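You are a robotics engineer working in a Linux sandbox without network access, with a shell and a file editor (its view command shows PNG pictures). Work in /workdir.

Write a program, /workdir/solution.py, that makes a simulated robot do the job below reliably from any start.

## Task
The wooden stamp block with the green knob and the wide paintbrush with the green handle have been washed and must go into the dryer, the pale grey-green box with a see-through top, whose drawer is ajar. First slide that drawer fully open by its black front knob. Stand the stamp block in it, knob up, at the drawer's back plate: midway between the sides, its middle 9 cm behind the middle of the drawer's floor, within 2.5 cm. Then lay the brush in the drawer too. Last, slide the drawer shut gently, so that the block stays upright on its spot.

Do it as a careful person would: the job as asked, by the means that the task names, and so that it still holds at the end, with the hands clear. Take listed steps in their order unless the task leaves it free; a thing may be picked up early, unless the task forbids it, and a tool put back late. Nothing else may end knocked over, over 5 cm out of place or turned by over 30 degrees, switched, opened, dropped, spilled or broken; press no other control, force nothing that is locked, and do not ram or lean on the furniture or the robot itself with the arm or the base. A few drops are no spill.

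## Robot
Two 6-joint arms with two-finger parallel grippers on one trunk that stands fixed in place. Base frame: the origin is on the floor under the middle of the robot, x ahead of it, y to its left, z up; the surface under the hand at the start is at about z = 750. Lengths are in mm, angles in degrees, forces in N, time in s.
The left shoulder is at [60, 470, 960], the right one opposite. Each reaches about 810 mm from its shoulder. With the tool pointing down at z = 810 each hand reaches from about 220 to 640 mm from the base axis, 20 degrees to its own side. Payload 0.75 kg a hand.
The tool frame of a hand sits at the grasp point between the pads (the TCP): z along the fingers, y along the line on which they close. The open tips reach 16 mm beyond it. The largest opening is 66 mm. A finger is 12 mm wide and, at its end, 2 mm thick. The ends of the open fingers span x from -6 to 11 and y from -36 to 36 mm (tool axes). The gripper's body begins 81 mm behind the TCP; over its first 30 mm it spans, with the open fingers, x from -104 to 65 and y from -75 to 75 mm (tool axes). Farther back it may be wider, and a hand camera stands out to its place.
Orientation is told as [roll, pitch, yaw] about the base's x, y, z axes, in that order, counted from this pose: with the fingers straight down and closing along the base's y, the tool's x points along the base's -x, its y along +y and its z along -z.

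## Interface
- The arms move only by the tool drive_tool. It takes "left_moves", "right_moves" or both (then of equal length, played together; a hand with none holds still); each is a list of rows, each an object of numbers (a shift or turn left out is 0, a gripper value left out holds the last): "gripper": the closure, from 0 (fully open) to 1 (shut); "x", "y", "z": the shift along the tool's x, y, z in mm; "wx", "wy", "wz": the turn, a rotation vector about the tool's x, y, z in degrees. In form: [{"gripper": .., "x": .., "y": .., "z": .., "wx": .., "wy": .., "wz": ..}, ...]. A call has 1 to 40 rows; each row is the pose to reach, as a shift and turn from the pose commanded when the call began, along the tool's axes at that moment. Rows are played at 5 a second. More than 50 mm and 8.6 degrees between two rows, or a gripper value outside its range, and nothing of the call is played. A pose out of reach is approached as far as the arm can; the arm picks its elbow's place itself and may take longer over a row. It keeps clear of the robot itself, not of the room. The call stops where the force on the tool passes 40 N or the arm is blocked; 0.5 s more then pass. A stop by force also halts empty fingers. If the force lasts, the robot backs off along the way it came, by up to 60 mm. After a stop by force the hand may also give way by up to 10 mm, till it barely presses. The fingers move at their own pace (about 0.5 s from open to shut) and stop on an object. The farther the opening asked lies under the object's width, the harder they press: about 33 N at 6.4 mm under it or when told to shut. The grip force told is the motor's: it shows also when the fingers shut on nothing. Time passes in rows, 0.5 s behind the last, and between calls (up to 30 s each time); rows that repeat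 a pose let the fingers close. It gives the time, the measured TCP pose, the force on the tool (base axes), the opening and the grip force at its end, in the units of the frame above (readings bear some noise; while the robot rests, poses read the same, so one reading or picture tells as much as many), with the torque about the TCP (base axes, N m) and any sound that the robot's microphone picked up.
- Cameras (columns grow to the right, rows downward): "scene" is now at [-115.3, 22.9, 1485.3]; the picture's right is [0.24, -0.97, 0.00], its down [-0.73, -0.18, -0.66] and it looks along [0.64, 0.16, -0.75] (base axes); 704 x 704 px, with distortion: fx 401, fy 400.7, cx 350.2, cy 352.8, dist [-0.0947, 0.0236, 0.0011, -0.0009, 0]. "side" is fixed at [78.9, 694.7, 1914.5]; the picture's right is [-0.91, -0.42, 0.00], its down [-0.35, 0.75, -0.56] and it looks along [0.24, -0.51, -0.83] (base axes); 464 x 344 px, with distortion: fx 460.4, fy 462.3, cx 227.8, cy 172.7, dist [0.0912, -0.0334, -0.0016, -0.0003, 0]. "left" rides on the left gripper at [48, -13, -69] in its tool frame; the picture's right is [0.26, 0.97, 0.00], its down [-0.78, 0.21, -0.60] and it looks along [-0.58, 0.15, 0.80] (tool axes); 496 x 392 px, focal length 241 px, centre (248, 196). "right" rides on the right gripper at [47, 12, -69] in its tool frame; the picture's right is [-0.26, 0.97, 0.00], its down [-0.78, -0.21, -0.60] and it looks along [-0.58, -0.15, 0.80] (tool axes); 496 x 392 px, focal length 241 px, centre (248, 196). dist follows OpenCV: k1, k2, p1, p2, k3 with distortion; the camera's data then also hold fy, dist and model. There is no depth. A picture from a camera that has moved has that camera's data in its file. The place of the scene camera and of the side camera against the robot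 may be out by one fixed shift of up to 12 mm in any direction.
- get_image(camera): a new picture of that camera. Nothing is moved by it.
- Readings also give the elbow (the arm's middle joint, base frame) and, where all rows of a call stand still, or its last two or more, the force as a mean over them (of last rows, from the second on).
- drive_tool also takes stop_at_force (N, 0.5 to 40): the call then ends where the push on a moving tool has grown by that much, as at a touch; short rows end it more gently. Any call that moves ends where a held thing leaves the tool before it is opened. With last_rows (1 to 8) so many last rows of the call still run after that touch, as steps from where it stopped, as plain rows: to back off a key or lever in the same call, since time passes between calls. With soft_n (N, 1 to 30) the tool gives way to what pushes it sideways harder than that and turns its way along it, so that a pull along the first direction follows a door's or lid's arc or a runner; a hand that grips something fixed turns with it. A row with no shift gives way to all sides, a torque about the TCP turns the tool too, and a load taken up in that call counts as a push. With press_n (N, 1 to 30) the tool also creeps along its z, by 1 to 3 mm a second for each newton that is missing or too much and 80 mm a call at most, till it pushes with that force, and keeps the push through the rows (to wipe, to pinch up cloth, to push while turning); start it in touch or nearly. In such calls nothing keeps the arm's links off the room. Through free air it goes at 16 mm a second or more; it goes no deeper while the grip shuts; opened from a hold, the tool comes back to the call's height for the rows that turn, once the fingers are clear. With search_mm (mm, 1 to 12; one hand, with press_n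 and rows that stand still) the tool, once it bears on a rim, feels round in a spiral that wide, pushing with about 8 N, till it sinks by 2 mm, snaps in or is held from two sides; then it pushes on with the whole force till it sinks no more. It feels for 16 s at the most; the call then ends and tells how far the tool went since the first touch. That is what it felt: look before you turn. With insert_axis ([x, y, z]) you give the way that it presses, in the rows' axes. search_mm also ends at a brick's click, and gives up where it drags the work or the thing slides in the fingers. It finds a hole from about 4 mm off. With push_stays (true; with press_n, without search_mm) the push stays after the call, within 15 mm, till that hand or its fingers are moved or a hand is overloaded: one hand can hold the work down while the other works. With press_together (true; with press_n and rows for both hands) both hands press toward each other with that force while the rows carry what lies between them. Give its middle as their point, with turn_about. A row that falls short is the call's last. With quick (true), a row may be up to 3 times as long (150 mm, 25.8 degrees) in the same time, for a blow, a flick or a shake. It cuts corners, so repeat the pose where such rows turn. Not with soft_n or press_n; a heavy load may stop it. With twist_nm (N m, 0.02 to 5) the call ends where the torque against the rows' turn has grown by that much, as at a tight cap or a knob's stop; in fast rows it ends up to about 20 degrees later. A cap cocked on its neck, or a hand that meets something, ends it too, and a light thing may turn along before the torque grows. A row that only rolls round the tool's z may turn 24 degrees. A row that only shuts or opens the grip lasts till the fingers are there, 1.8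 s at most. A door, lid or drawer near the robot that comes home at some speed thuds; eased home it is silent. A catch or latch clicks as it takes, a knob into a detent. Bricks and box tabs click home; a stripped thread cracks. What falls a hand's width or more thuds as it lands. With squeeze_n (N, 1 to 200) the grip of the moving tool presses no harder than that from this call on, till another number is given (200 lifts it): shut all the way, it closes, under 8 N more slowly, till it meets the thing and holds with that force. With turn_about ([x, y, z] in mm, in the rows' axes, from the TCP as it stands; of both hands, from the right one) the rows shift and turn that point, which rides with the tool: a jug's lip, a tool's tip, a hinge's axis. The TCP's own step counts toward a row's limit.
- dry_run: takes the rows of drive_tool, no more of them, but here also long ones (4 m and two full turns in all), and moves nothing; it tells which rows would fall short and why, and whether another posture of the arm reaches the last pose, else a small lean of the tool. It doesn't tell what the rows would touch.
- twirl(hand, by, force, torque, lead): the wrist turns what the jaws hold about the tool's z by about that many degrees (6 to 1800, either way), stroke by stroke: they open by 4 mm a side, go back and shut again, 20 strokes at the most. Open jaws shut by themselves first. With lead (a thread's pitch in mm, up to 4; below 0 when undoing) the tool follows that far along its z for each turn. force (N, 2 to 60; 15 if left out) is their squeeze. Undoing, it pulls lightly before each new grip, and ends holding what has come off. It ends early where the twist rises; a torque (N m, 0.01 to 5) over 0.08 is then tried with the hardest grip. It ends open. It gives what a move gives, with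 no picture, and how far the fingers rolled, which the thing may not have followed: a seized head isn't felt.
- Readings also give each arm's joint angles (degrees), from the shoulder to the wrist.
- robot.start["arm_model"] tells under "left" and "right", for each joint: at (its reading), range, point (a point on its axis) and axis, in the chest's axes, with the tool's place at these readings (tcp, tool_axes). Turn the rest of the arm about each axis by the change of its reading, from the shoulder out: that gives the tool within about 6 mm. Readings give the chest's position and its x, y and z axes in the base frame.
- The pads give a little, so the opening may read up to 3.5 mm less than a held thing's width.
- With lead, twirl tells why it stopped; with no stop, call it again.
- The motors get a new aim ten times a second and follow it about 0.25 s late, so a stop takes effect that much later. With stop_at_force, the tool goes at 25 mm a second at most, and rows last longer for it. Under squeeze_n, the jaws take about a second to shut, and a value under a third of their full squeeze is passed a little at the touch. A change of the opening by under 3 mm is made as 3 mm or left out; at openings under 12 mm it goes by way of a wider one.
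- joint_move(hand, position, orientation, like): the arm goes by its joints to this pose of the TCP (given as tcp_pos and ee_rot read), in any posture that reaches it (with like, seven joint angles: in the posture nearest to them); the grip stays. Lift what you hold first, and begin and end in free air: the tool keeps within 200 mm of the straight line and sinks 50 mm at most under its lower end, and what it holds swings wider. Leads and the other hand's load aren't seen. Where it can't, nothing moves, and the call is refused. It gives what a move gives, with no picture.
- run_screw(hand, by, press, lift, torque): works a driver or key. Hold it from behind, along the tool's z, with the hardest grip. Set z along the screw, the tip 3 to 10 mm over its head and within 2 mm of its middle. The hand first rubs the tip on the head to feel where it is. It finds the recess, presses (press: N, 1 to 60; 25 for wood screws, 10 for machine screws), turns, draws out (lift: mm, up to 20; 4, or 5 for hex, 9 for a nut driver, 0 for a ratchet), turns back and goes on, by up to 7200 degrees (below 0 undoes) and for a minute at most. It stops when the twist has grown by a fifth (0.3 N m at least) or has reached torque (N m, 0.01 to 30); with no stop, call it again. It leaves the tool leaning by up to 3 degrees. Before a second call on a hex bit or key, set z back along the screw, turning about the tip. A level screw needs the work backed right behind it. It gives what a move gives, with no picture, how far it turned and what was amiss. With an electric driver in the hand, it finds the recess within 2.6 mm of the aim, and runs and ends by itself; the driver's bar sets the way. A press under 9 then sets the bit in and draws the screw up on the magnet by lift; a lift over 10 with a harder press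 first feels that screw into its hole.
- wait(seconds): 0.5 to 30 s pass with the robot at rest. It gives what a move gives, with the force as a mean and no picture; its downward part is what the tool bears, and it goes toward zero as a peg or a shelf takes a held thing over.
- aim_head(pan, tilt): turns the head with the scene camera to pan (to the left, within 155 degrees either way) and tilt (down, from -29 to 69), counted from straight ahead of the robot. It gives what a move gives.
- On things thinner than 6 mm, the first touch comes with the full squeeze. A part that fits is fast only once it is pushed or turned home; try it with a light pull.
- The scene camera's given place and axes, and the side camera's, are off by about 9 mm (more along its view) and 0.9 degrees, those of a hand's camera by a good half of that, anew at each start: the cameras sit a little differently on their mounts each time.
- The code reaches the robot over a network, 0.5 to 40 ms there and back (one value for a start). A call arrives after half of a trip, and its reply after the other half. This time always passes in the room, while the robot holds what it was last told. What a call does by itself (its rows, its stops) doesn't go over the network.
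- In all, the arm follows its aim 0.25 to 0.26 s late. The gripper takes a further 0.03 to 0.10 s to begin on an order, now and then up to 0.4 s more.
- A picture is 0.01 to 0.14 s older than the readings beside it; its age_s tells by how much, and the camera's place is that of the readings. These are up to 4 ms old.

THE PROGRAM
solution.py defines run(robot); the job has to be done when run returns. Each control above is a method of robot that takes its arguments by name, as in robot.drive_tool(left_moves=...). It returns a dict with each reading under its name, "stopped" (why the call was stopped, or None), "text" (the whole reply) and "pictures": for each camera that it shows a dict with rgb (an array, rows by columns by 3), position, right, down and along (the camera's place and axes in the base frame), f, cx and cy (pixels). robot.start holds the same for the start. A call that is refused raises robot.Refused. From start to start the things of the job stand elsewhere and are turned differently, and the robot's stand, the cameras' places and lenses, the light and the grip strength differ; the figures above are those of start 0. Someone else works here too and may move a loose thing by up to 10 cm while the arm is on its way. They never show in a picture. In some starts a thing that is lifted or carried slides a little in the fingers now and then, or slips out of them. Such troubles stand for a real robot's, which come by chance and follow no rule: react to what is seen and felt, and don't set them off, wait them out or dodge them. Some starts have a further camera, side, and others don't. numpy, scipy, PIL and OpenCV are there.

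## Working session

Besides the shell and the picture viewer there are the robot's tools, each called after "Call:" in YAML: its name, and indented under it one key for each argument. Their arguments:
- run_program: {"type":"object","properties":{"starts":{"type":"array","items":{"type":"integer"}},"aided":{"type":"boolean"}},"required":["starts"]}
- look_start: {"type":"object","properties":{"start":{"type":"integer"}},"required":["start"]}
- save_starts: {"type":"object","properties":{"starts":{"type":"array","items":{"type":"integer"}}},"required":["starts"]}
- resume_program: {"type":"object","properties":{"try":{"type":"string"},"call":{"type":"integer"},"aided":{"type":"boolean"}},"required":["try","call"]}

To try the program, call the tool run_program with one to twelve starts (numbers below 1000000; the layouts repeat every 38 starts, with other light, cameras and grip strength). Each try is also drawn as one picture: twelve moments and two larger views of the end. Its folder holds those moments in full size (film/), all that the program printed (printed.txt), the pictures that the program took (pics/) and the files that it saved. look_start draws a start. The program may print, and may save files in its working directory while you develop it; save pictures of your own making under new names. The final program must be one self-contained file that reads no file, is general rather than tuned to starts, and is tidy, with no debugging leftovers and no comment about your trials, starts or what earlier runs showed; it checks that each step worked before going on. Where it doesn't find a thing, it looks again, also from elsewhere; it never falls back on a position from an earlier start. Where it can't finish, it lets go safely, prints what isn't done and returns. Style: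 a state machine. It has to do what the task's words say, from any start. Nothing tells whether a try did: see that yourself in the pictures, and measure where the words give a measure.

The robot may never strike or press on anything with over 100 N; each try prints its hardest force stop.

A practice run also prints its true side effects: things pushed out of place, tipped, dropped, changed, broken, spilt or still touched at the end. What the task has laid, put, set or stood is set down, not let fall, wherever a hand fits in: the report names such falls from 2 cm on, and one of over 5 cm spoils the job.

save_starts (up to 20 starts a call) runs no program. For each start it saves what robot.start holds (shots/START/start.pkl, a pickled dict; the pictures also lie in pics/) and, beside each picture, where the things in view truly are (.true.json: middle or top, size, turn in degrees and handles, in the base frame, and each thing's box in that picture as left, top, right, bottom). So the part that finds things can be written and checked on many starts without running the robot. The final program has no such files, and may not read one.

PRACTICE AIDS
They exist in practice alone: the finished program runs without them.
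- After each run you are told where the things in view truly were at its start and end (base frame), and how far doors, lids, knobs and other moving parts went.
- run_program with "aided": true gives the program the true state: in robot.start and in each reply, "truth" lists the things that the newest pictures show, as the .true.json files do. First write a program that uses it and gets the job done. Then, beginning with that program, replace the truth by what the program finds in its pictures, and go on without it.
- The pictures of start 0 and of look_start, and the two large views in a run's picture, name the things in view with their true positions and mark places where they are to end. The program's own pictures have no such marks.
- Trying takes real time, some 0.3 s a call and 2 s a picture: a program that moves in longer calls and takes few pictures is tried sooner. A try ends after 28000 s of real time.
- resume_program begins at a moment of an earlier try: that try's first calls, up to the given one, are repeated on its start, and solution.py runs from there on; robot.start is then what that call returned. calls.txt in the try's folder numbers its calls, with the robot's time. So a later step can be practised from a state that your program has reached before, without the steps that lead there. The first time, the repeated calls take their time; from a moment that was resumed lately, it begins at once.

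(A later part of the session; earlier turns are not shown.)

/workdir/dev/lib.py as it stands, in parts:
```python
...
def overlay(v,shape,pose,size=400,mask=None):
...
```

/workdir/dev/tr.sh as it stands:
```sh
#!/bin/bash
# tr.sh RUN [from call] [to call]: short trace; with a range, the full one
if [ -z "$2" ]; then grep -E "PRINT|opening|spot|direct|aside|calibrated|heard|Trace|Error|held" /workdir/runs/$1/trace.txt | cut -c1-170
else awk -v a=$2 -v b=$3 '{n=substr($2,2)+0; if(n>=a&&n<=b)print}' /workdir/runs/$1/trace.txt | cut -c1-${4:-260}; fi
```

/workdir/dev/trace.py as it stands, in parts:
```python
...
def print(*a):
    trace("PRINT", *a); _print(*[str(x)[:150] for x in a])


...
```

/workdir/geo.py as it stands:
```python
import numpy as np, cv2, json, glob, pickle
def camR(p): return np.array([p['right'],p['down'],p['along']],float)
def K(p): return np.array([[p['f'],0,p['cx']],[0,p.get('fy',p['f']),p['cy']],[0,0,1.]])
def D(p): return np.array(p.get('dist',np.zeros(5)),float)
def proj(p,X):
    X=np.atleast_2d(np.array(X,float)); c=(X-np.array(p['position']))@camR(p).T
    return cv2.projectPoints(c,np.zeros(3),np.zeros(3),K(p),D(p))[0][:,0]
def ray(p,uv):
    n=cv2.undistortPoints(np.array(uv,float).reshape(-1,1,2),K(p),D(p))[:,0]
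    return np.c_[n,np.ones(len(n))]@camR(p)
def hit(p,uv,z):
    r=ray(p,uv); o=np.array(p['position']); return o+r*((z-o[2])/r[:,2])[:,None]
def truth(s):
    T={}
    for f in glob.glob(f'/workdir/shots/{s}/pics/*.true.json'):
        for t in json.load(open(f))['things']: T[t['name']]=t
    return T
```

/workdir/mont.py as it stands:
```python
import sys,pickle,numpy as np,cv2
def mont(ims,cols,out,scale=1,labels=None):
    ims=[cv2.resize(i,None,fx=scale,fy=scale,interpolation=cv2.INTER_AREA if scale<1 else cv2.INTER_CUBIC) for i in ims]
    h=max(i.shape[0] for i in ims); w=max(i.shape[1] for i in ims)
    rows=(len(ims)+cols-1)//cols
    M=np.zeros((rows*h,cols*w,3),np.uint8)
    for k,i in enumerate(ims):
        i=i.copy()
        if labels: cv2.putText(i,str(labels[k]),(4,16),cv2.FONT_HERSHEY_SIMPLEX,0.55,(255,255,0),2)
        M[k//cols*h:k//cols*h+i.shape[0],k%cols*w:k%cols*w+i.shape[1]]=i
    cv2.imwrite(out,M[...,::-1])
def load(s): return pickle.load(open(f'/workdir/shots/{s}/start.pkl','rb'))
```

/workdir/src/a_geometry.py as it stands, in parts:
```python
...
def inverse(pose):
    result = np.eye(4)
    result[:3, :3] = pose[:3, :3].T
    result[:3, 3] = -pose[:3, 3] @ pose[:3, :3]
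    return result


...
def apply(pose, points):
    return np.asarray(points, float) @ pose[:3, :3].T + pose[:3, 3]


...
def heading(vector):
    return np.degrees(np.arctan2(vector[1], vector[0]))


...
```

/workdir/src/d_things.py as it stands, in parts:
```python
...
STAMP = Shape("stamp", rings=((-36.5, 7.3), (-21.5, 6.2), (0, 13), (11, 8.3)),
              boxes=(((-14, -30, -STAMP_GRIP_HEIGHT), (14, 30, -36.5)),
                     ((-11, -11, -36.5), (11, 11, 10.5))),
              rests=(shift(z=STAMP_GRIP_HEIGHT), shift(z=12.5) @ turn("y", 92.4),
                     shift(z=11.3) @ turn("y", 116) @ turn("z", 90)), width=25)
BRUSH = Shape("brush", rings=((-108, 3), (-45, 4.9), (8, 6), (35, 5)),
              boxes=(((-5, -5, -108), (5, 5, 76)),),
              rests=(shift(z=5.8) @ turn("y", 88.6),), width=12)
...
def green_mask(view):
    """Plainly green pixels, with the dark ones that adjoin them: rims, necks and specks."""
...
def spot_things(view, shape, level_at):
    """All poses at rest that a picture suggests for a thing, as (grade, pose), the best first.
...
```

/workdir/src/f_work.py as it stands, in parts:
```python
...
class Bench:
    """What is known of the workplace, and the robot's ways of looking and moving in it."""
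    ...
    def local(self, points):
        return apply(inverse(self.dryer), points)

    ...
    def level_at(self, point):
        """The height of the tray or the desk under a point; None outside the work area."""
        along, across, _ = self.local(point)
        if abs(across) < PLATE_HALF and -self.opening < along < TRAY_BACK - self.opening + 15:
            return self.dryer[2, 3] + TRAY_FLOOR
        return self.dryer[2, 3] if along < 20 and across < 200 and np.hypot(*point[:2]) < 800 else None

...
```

View /workdir/v/a.png

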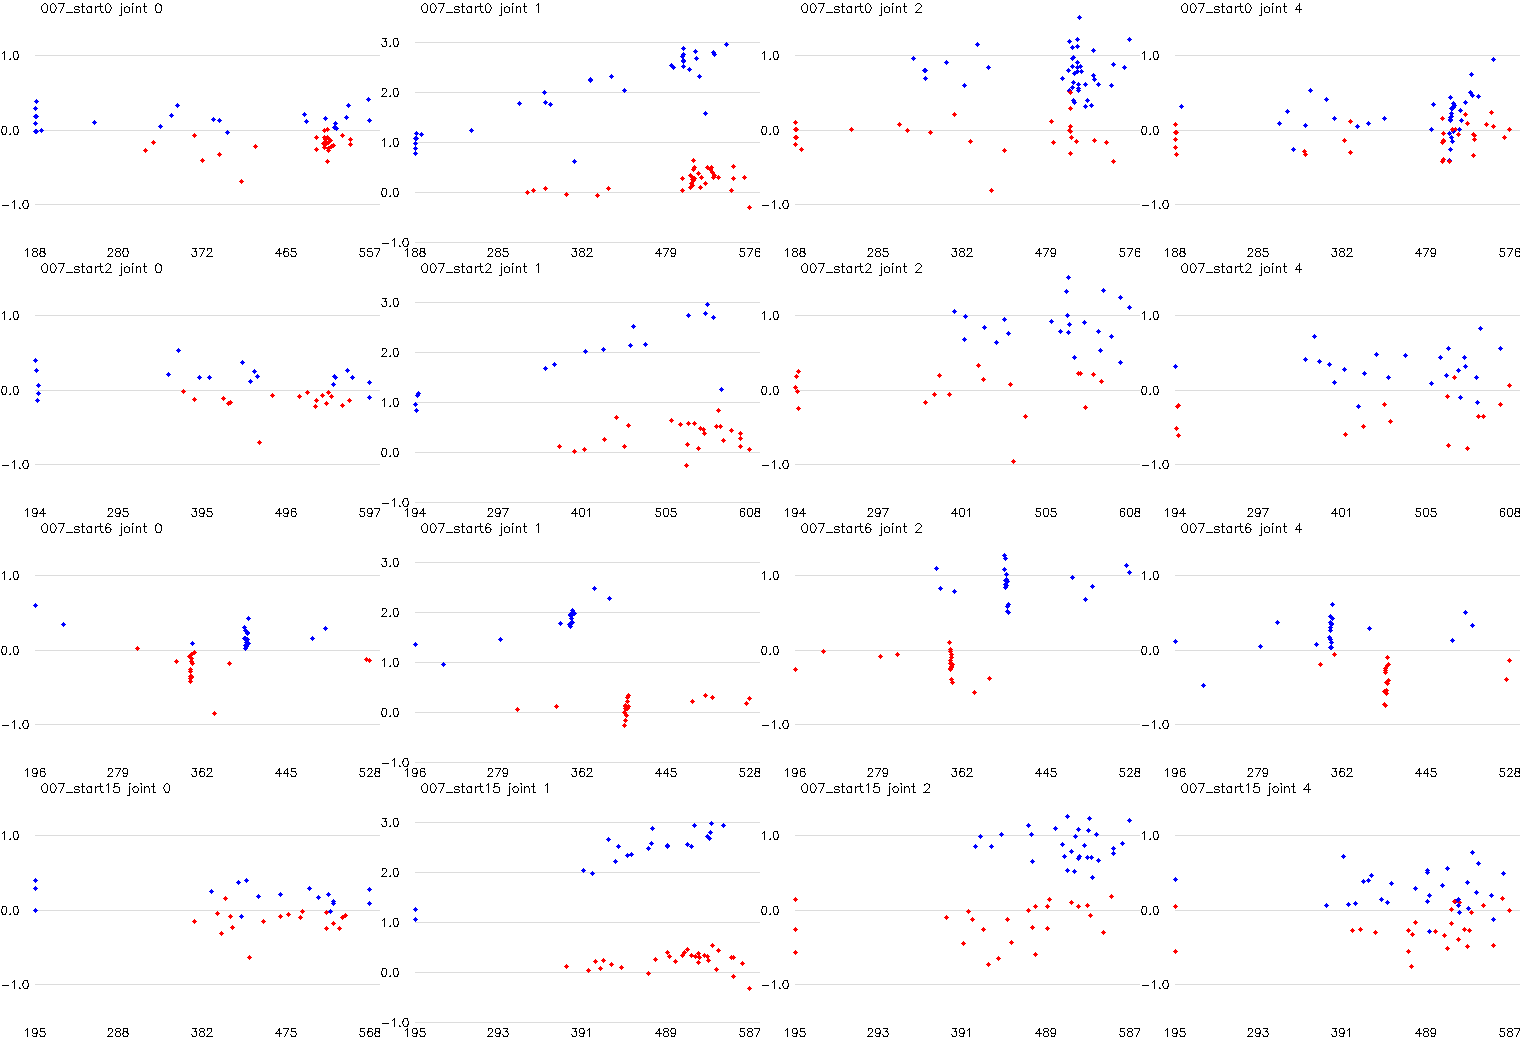

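```bash
cd /workdir && dev/tr.sh 007_start2 78 93 300 | grep -v "look"; dev/tr.sh 007_start6 36 46 150 | grep -v " l "; grep -n "look" runs/007_start0/trace.txt | awk '$2~/c(9[0-9]|10[0-9]|11[0-9]|212)$/' | cut -c1-70; grep look runs/007_start15/trace.txt | sed -n 7,14p; grep look runs/007_start2/trace.txt | sed -n 20,34p
```

```text
 169.9 c79  PICK_UP       r 11  [338.  -52.5 971. ] F [ 7.5 12.3 -1.6] w 66.0 0.1 
 169.9 c80  PICK_UP     calibrated [ 0.1 -2.   1.7  0.2 -0.8 -4.7] opening 191.7 [674.5 136.3 749. ] -0.1
 175.9 c81  PICK_UP       r 10  [ 268.8 -163.4  833.9] F [1.5 1.7 3.6] w 66.0 0.2 
 175.9 c82  PICK_UP     spot brush [-400.9 -299.2    5.8] up0.02 hx98 hz98 [ 273.2 -162.3  754.8]
 177.4 c83  PICK_UP       r 3 g0.52 [ 267.5 -165.6  832.6] F [0.3 1.1 3.9] w 32.0 0.1 
 178.7 c84  PICK_UP       r 4  [ 274.3 -157.5  791.9] F [-7.4 -9.5  4.9] w 32.0 0.0 
 178.7 c84  PICK_UP        line err [-1.2 -1.3 -1.5] [-0.3  0.4  0.1]
 180.4 c85  PICK_UP       r 6  [ 276.5 -160.   765.8] F [-0.3 -3.4 20.7] w 32.0 0.1 
 180.4 c85  PICK_UP        line err [ 0.9 -4.   3.7] [0.1 0.2 0.3]
 181.7 c86  PICK_UP       r 2  [ 276.6 -160.   765.8] F [-2.4 -2.1  3.2] w 31.5 0.2 {'stopped': 'stopped in row 2 (right hand): the force on the tool passed its limit at 40 N (the readings are from after the stop); the commanded pose is now the measured one', 'stops so far': '1, the hardest at 40 N'
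 181.7 c86  PICK_UP     PRINT Could not pick a thing up: the right arm stopped: stopped in row 2 (right hand): the force on the tool passed its limit at 40 N (the readings are from after the stop); the commanded pose is now the measured one
 181.7 c86  RECOVER     ENTER
 183.0 c87  RECOVER       r 3 g0.34 [ 275.8 -159.9  765.9] F [-2.6 -0.7  1.9] w 43.2 0.0 {'stops so far': '1, the hardest at 40 N'}
 185.1 c88  RECOVER       r 8  [ 278.1 -157.5  847.6] F [-0.5 -1.5 -9.8] w 43.7 0.1 {'stops so far': '1, the hardest at 40 N'}
 185.1 c88  RECOVER        line err [1.1 0.8 4.9] [ 0.8 -0.4 -0. ]
 186.5 c89  RECOVER       r 3 g0.00 [ 278.4 -156.9  848.5] F [-0.9 -1.6 -8.5] w 65.5 0.1 {'stops so far': '1, the hardest at 40 N'}
 186.5 c89  LAY_BRUSH   ENTER
 187.2 c90  LAY_BRUSH     joint_move 
 192.2 c91  LAY_BRUSH     r 22  [ 254.2 -520.  1071.5] F [ 9.1 -1.8  3.2] w 65.5 0.1 {'stops so far': '1, the hardest at 40 N'}
 199.0 c92  LAY_BRUSH     l 31  [240.8 -91.5 877.1] F [-5.5 18.   1.1] w 65.8 0.2 {'stops so far': '1, the hardest at 40 N'}
 199.0 c93  LAY_BRUSH   spot brush [-375.  -190.9    5.8] up0.02 hx85 hz85 [299.2 -54.1 754.8]
 199.0 c93  LAY_BRUSH   direct 9.5 0s [-113.    16.    22.8] up0.02 hx90 hz90
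  87.4 c37  OPEN_DRAWER look 11 left
  87.4 c37  OPEN_DRAWER opening 204.3
  87.4 c37  STAND_STAMP ENTER
  89.4 c39  STAND_STAMP look 12 left
  89.4 c39  STAND_STAMP spot stamp [-326.9  -10.3   55.5] up1.00 hx180 hz0 [246.8 174.3 806.2]
  89.4 c39  STAND_STAMP direct 3.2 1s [-13.    0.   72.5] up1.00 hx-0 hz0
  89.4 c39  PICK_UP     ENTER
 101.5 c42  PICK_UP     look 13 left
 101.5 c42  PICK_UP     spot stamp False False
 101.5 c42  PICK_UP     PRINT Could not pick a thing up: the stamp is no longer there
 101.5 c42  RECOVER     ENTER
 101.5 c42  STAND_STAMP ENTER
 104.0 c44  STAND_STAMP look 14 left
 104.0 c44  STAND_STAMP spot stamp [-324.    -9.8   55.5] up1.00 hx-179 hz0 [249.6 174.8 806.2]
 104.0 c44  STAND_STAMP direct 3.3 1s [-13.    0.   72.5] up1.00 hx-0 hz0
 104.0 c44  PICK_UP     ENTER
 107.5 c46  PICK_UP     look 15 left
 107.5 c46  PICK_UP     spot stamp False False
 107.5 c46  PICK_UP     PRINT Could not pick a thing up: the stamp is no longer there
 107.5 c46  RECOVER     ENTER
 107.5 c46  STAND_STAMP ENTER
  37.6 c16  CLEAR_WAY   look 6 scene
  44.7 c18  CLEAR_WAY   look 7 left
  47.4 c20  CLEAR_WAY   look 8 left
  48.7 c22  CLEAR_WAY   look 9 scene
  51.0 c24  CLEAR_WAY   look 10 left
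  53.3 c26  CLEAR_WAY   look 11 left
  60.3 c28  CLEAR_WAY   look 12 scene
  71.8 c31  PICK_UP     look 13 left
 133.5 c66  STAND_STAMP look 19 left
 138.7 c68  LAY_BRUSH   look 20 left
 147.1 c70  LAY_BRUSH   look 21 scene
 155.1 c72  PICK_UP     look 22 right
 161.5 c74  PICK_UP     look 23 right
 164.7 c76  PICK_UP     look 24 right
 167.1 c78  PICK_UP     look 25 right
 169.9 c80  PICK_UP     look 26 right
 175.9 c82  PICK_UP     look 27 right
 199.0 c93  LAY_BRUSH   look 28 left
 206.5 c95  LAY_BRUSH   look 29 scene
 216.8 c97  PICK_UP     look 30 left
 226.5 c105 SET_DOWN    look 31 left
 232.2 c107 SET_DOWN    look 32 left
 237.4 c112 SET_DOWN    look 33 left
```

```bash
cd /workdir && cat > dev/sp.py <<'EOF'
"""sp.py RUN:index:s|b ...: shows what the finder makes of logged views"""
from lib import *
import functools
L=functools.cache(logviews); ims=[];lab=[]
for a in sys.argv[1:]:
    run,i,k=a.split(':'); G,V=L(run); v=V[int(i)]; e=G['views'][int(i)]; sh=STAMP if k=='s' else BRUSH
    b=types.SimpleNamespace(dryer=G['dryer'],opening=e['opening'],local=lambda p:apply(inverse(G['dryer']),p))
    f=spot_things(v,sh,lambda p:Bench.level_at(b,p)); print(a,[(round(g,2),b.local(p[:3,3]).round(),round(heading(p[:3,2]))) for g,p in f[:3]])
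    ims.append(cv2.resize(v.rgb,(380,300))); lab.append(a)
    ims.append(overlay(v,sh,f[0][1],300) if f else cv2.resize(green_mask(v).astype(np.uint8)[...,None].repeat(3,2)*255,(380,300))); lab.append('%.2f'%f[0][0] if f else '-')
mont(ims,4,'/workdir/v/a.png',1,lab)
EOF
grep look runs/007_start0/trace.txt | sed -n 24,36p; python3 dev/sp.py 007_start6:13:s 007_start15:7:b 007_start15:8:b 007_start2:27:b 007_start0:23:b 007_start0:28:b
```

```text
 191.4 c103 LAY_BRUSH   look 23 left
 195.8 c105 LAY_BRUSH   look 24 left
 205.0 c108 LAY_BRUSH   look 25 scene
 210.9 c110 LAY_BRUSH   look 26 left
 214.5 c112 LAY_BRUSH   look 27 left
 216.9 c114 PICK_UP     look 28 left
 219.3 c116 LAY_BRUSH   look 29 left
 221.8 c118 LAY_BRUSH   look 30 left
 227.6 c120 LAY_BRUSH   look 31 scene
 233.3 c122 LAY_BRUSH   look 32 left
 236.9 c124 LAY_BRUSH   look 33 left
 239.3 c126 PICK_UP     look 34 left
 241.7 c128 LAY_BRUSH   look 35 left
007_start6:13:s [(np.float64(0.55), array([-325.,  -10.,   56.]), 0), (np.float64(0.5), array([-370.,  -14.,   11.]), 179), (np.float64(0.45), array([-362.,  -17.,   11.]), 25)]
007_start15:7:b [(np.float64(0.09), array([-369.,    4.,    6.]), -25), (np.float64(0.0), array([-436.,   35.,    6.]), 154)]
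007_start15:8:b [(np.float64(0.02), array([-343.,   24.,    6.]), -83), (np.float64(0.0), array([-218.,  -93.,    6.]), -174), (np.float64(0.0), array([-139.,  -86.,    6.]), 3)]
007_start2:27:b [(np.float64(0.98), array([-401., -299.,    6.]), 98), (np.float64(0.63), array([-392., -366.,    6.]), -82)]
007_start0:23:b [(np.float64(0.65), array([-393., -192.,    6.]), 4), (np.float64(0.65), array([-393., -192.,    6.]), 5), (np.float64(0.58), array([-417., -194.,    6.]), -177)]
007_start0:28:b [(np.float64(0.57), array([-404., -195.,    6.]), -177), (np.float64(0.52), array([-347., -191.,    6.]), 4)]
```

View /workdir/v/a.png

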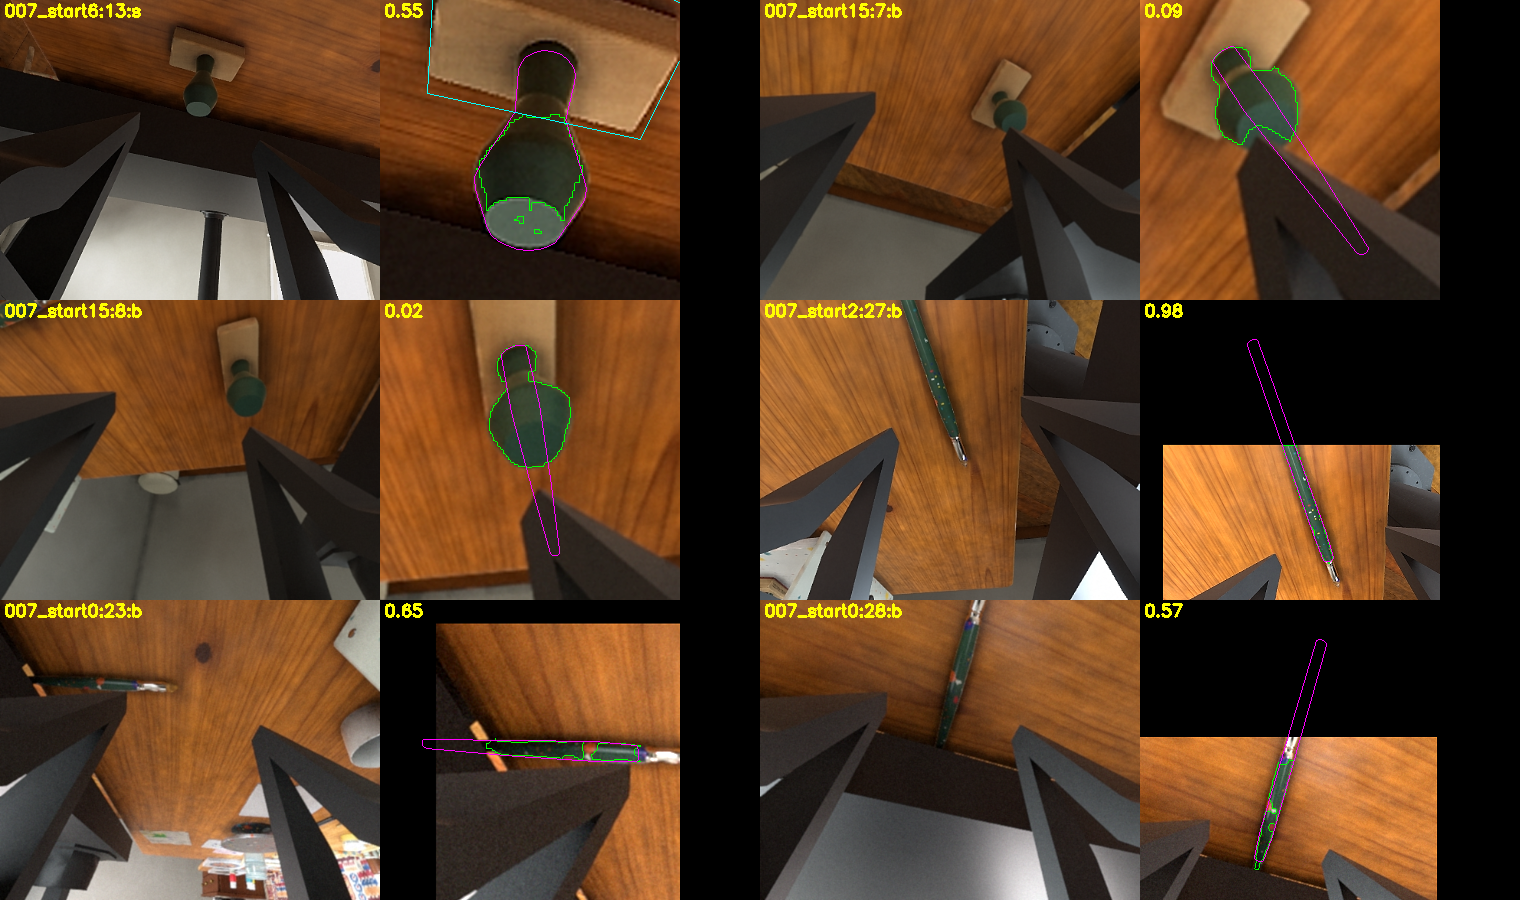

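```bash
cd /workdir && cat > solution.py <<'EOF'
import numpy as np, cv2
def run(robot):
    r=robot.get_image(camera="right")
    print([(t["name"],t.get("centre"),t.get("yaw")) for t in r["truth"] if "brush" in t["name"]], r.get("right_tcp_pos"), list(r))
    for k in range(2):
        r=robot.drive_tool(right_moves=[dict(z=0)]*6,press_n=2)
        print(r["time"],r["right_tcp_pos"],r["right_ft_force"],r["stopped"],[l for l in r["text"].splitlines() if not l.startswith(("left","right_","chest","head","time"))][:4])
    r=robot.get_image(camera="right")
    print([(t["name"],t.get("centre"),t.get("yaw")) for t in r["truth"] if "brush" in t["name"]])
    r=robot.drive_tool(right_moves=[dict(gripper=1)]*4)
    print(r["time"],r["right_tcp_pos"],r["right_ft_force"],r["right_width"])
    r=robot.get_image(camera="right")
    r=robot.drive_tool(right_moves=[dict(z=-10*k) for k in range(1,7)])
    print(r["time"],r["right_tcp_pos"],r["right_ft_force"],r["right_width"])
EOF
```

```text
(no output)
```

Call:
resume_program:
  try: "007_start2"
  call: 84
  aided: true

```text
start 2: the program ran to its end; ended at 185 s after 7 calls; force stops 0; side effects: none; picture: runs/008_start2/film.png
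truly, at the start (base frame, mm): dryer drawer middle [686.0, 135.0, 782.0], slid to 50.0 (shut 0.0, open 205.0); rubber stamp middle [391.0, 161.0, 783.0], turned -90.0 degrees; dryer tray top [732.0, 135.0, 765.0], turned -90.0 degrees; wide brush middle [281.0, -172.0, 756.0], turned 98.0 degrees; gesso cup middle [570.0, -70.0, 771.0], turned -90.0 degrees; gesso pump middle [709.0, -165.0, 923.0], slid to -0.0 (shut 0.0, open 13.0); practice canvas board middle [585.0, -295.0, 752.0], turned -86.0 degrees; mixing cup middle [670.0, -65.0, 771.0], turned -90.0 degrees; gesso bottle middle [720.0, -165.0, 820.0], turned -90.0 degrees
truly, at the end (base frame, mm): dryer drawer middle [544.0, 135.0, 782.0], slid to 191.6 (shut 0.0, open 205.0); rubber stamp middle [657.0, 135.0, 800.0], turned -103.0 degrees; dryer tray top [590.0, 135.0, 765.0], turned -90.0 degrees; wide brush middle [288.0, -69.0, 756.0], turned 90.0 degrees; gesso cup middle [570.0, -70.0, 771.0], turned -90.0 degrees; practice canvas board middle [585.0, -295.0, 752.0], turned -86.0 degrees; mixing cup middle [670.0, -65.0, 771.0], turned -90.0 degrees; gesso pump middle [709.0, -165.0, 923.0], slid to -0.0 (shut 0.0, open 13.0); gesso bottle middle [720.0, -165.0, 820.0], turned -90.0 degrees
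truly, parts that move: dryer drawer slides from 0 (shut) to 205 (open) mm: 50 at the start, 49.6 to 205 on the way, 191.6 at the end; gesso pump slides from 0 (shut) to 13 (open) mm: -0 at the start, -0 to -0 on the way, -0 at the end; wheel head turns from 0 (shut) to 360 (open) degrees: -0 at the start, -0 to -0 on the way, -0 at the end; mixer power button slides from 0 (shut) to 2 (open) mm: -0 at the start, -0 to -0 on the way, -0 at the end; dryer dial turns from 0 (shut) to 180 (open) degrees: 0 at the start, 0 to 0 on the way, 0 at the end; dryer fan turns from 0 (shut) to 360 (open) degrees: 0 at the start, 0 to 0.1 on the way, 0.1 at the end; mixer cup slides from 0 (shut) to 4 (open) mm: -0 at the start, -0 to -0 on the way, -0 at the end; mixer counterweight turns from 0 (shut) to 360 (open) degrees: 0 at the start, 0 to 0 on the way, 0 at the end
[('wide brush', [288.0, -69.0, 756.0], 90.0)] None ['stopped', 'text', 'taken', 'truth', 'pictures']
180.4 [276.2, -155.3, 787.4] [-3.3, -4.1, 5.5] None ["right joints allow a turn about the tool's z of: [210.0, -130.0]"]
182.2 [276.9, -155.0, 782.5] [-1.5, -0.2, 5.3] None ["right joints allow a turn about the tool's z of: [210.0, -130.0]"]
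[('wide brush', [288.0, -69.0, 756.0], 90.0)]
183.7 [277.0, -154.8, 782.2] [0.6, 0.6, 5.1] 0.0
185.4 [273.6, -159.4, 827.4] [-1.0, -1.3, -8.7] 0.0
```

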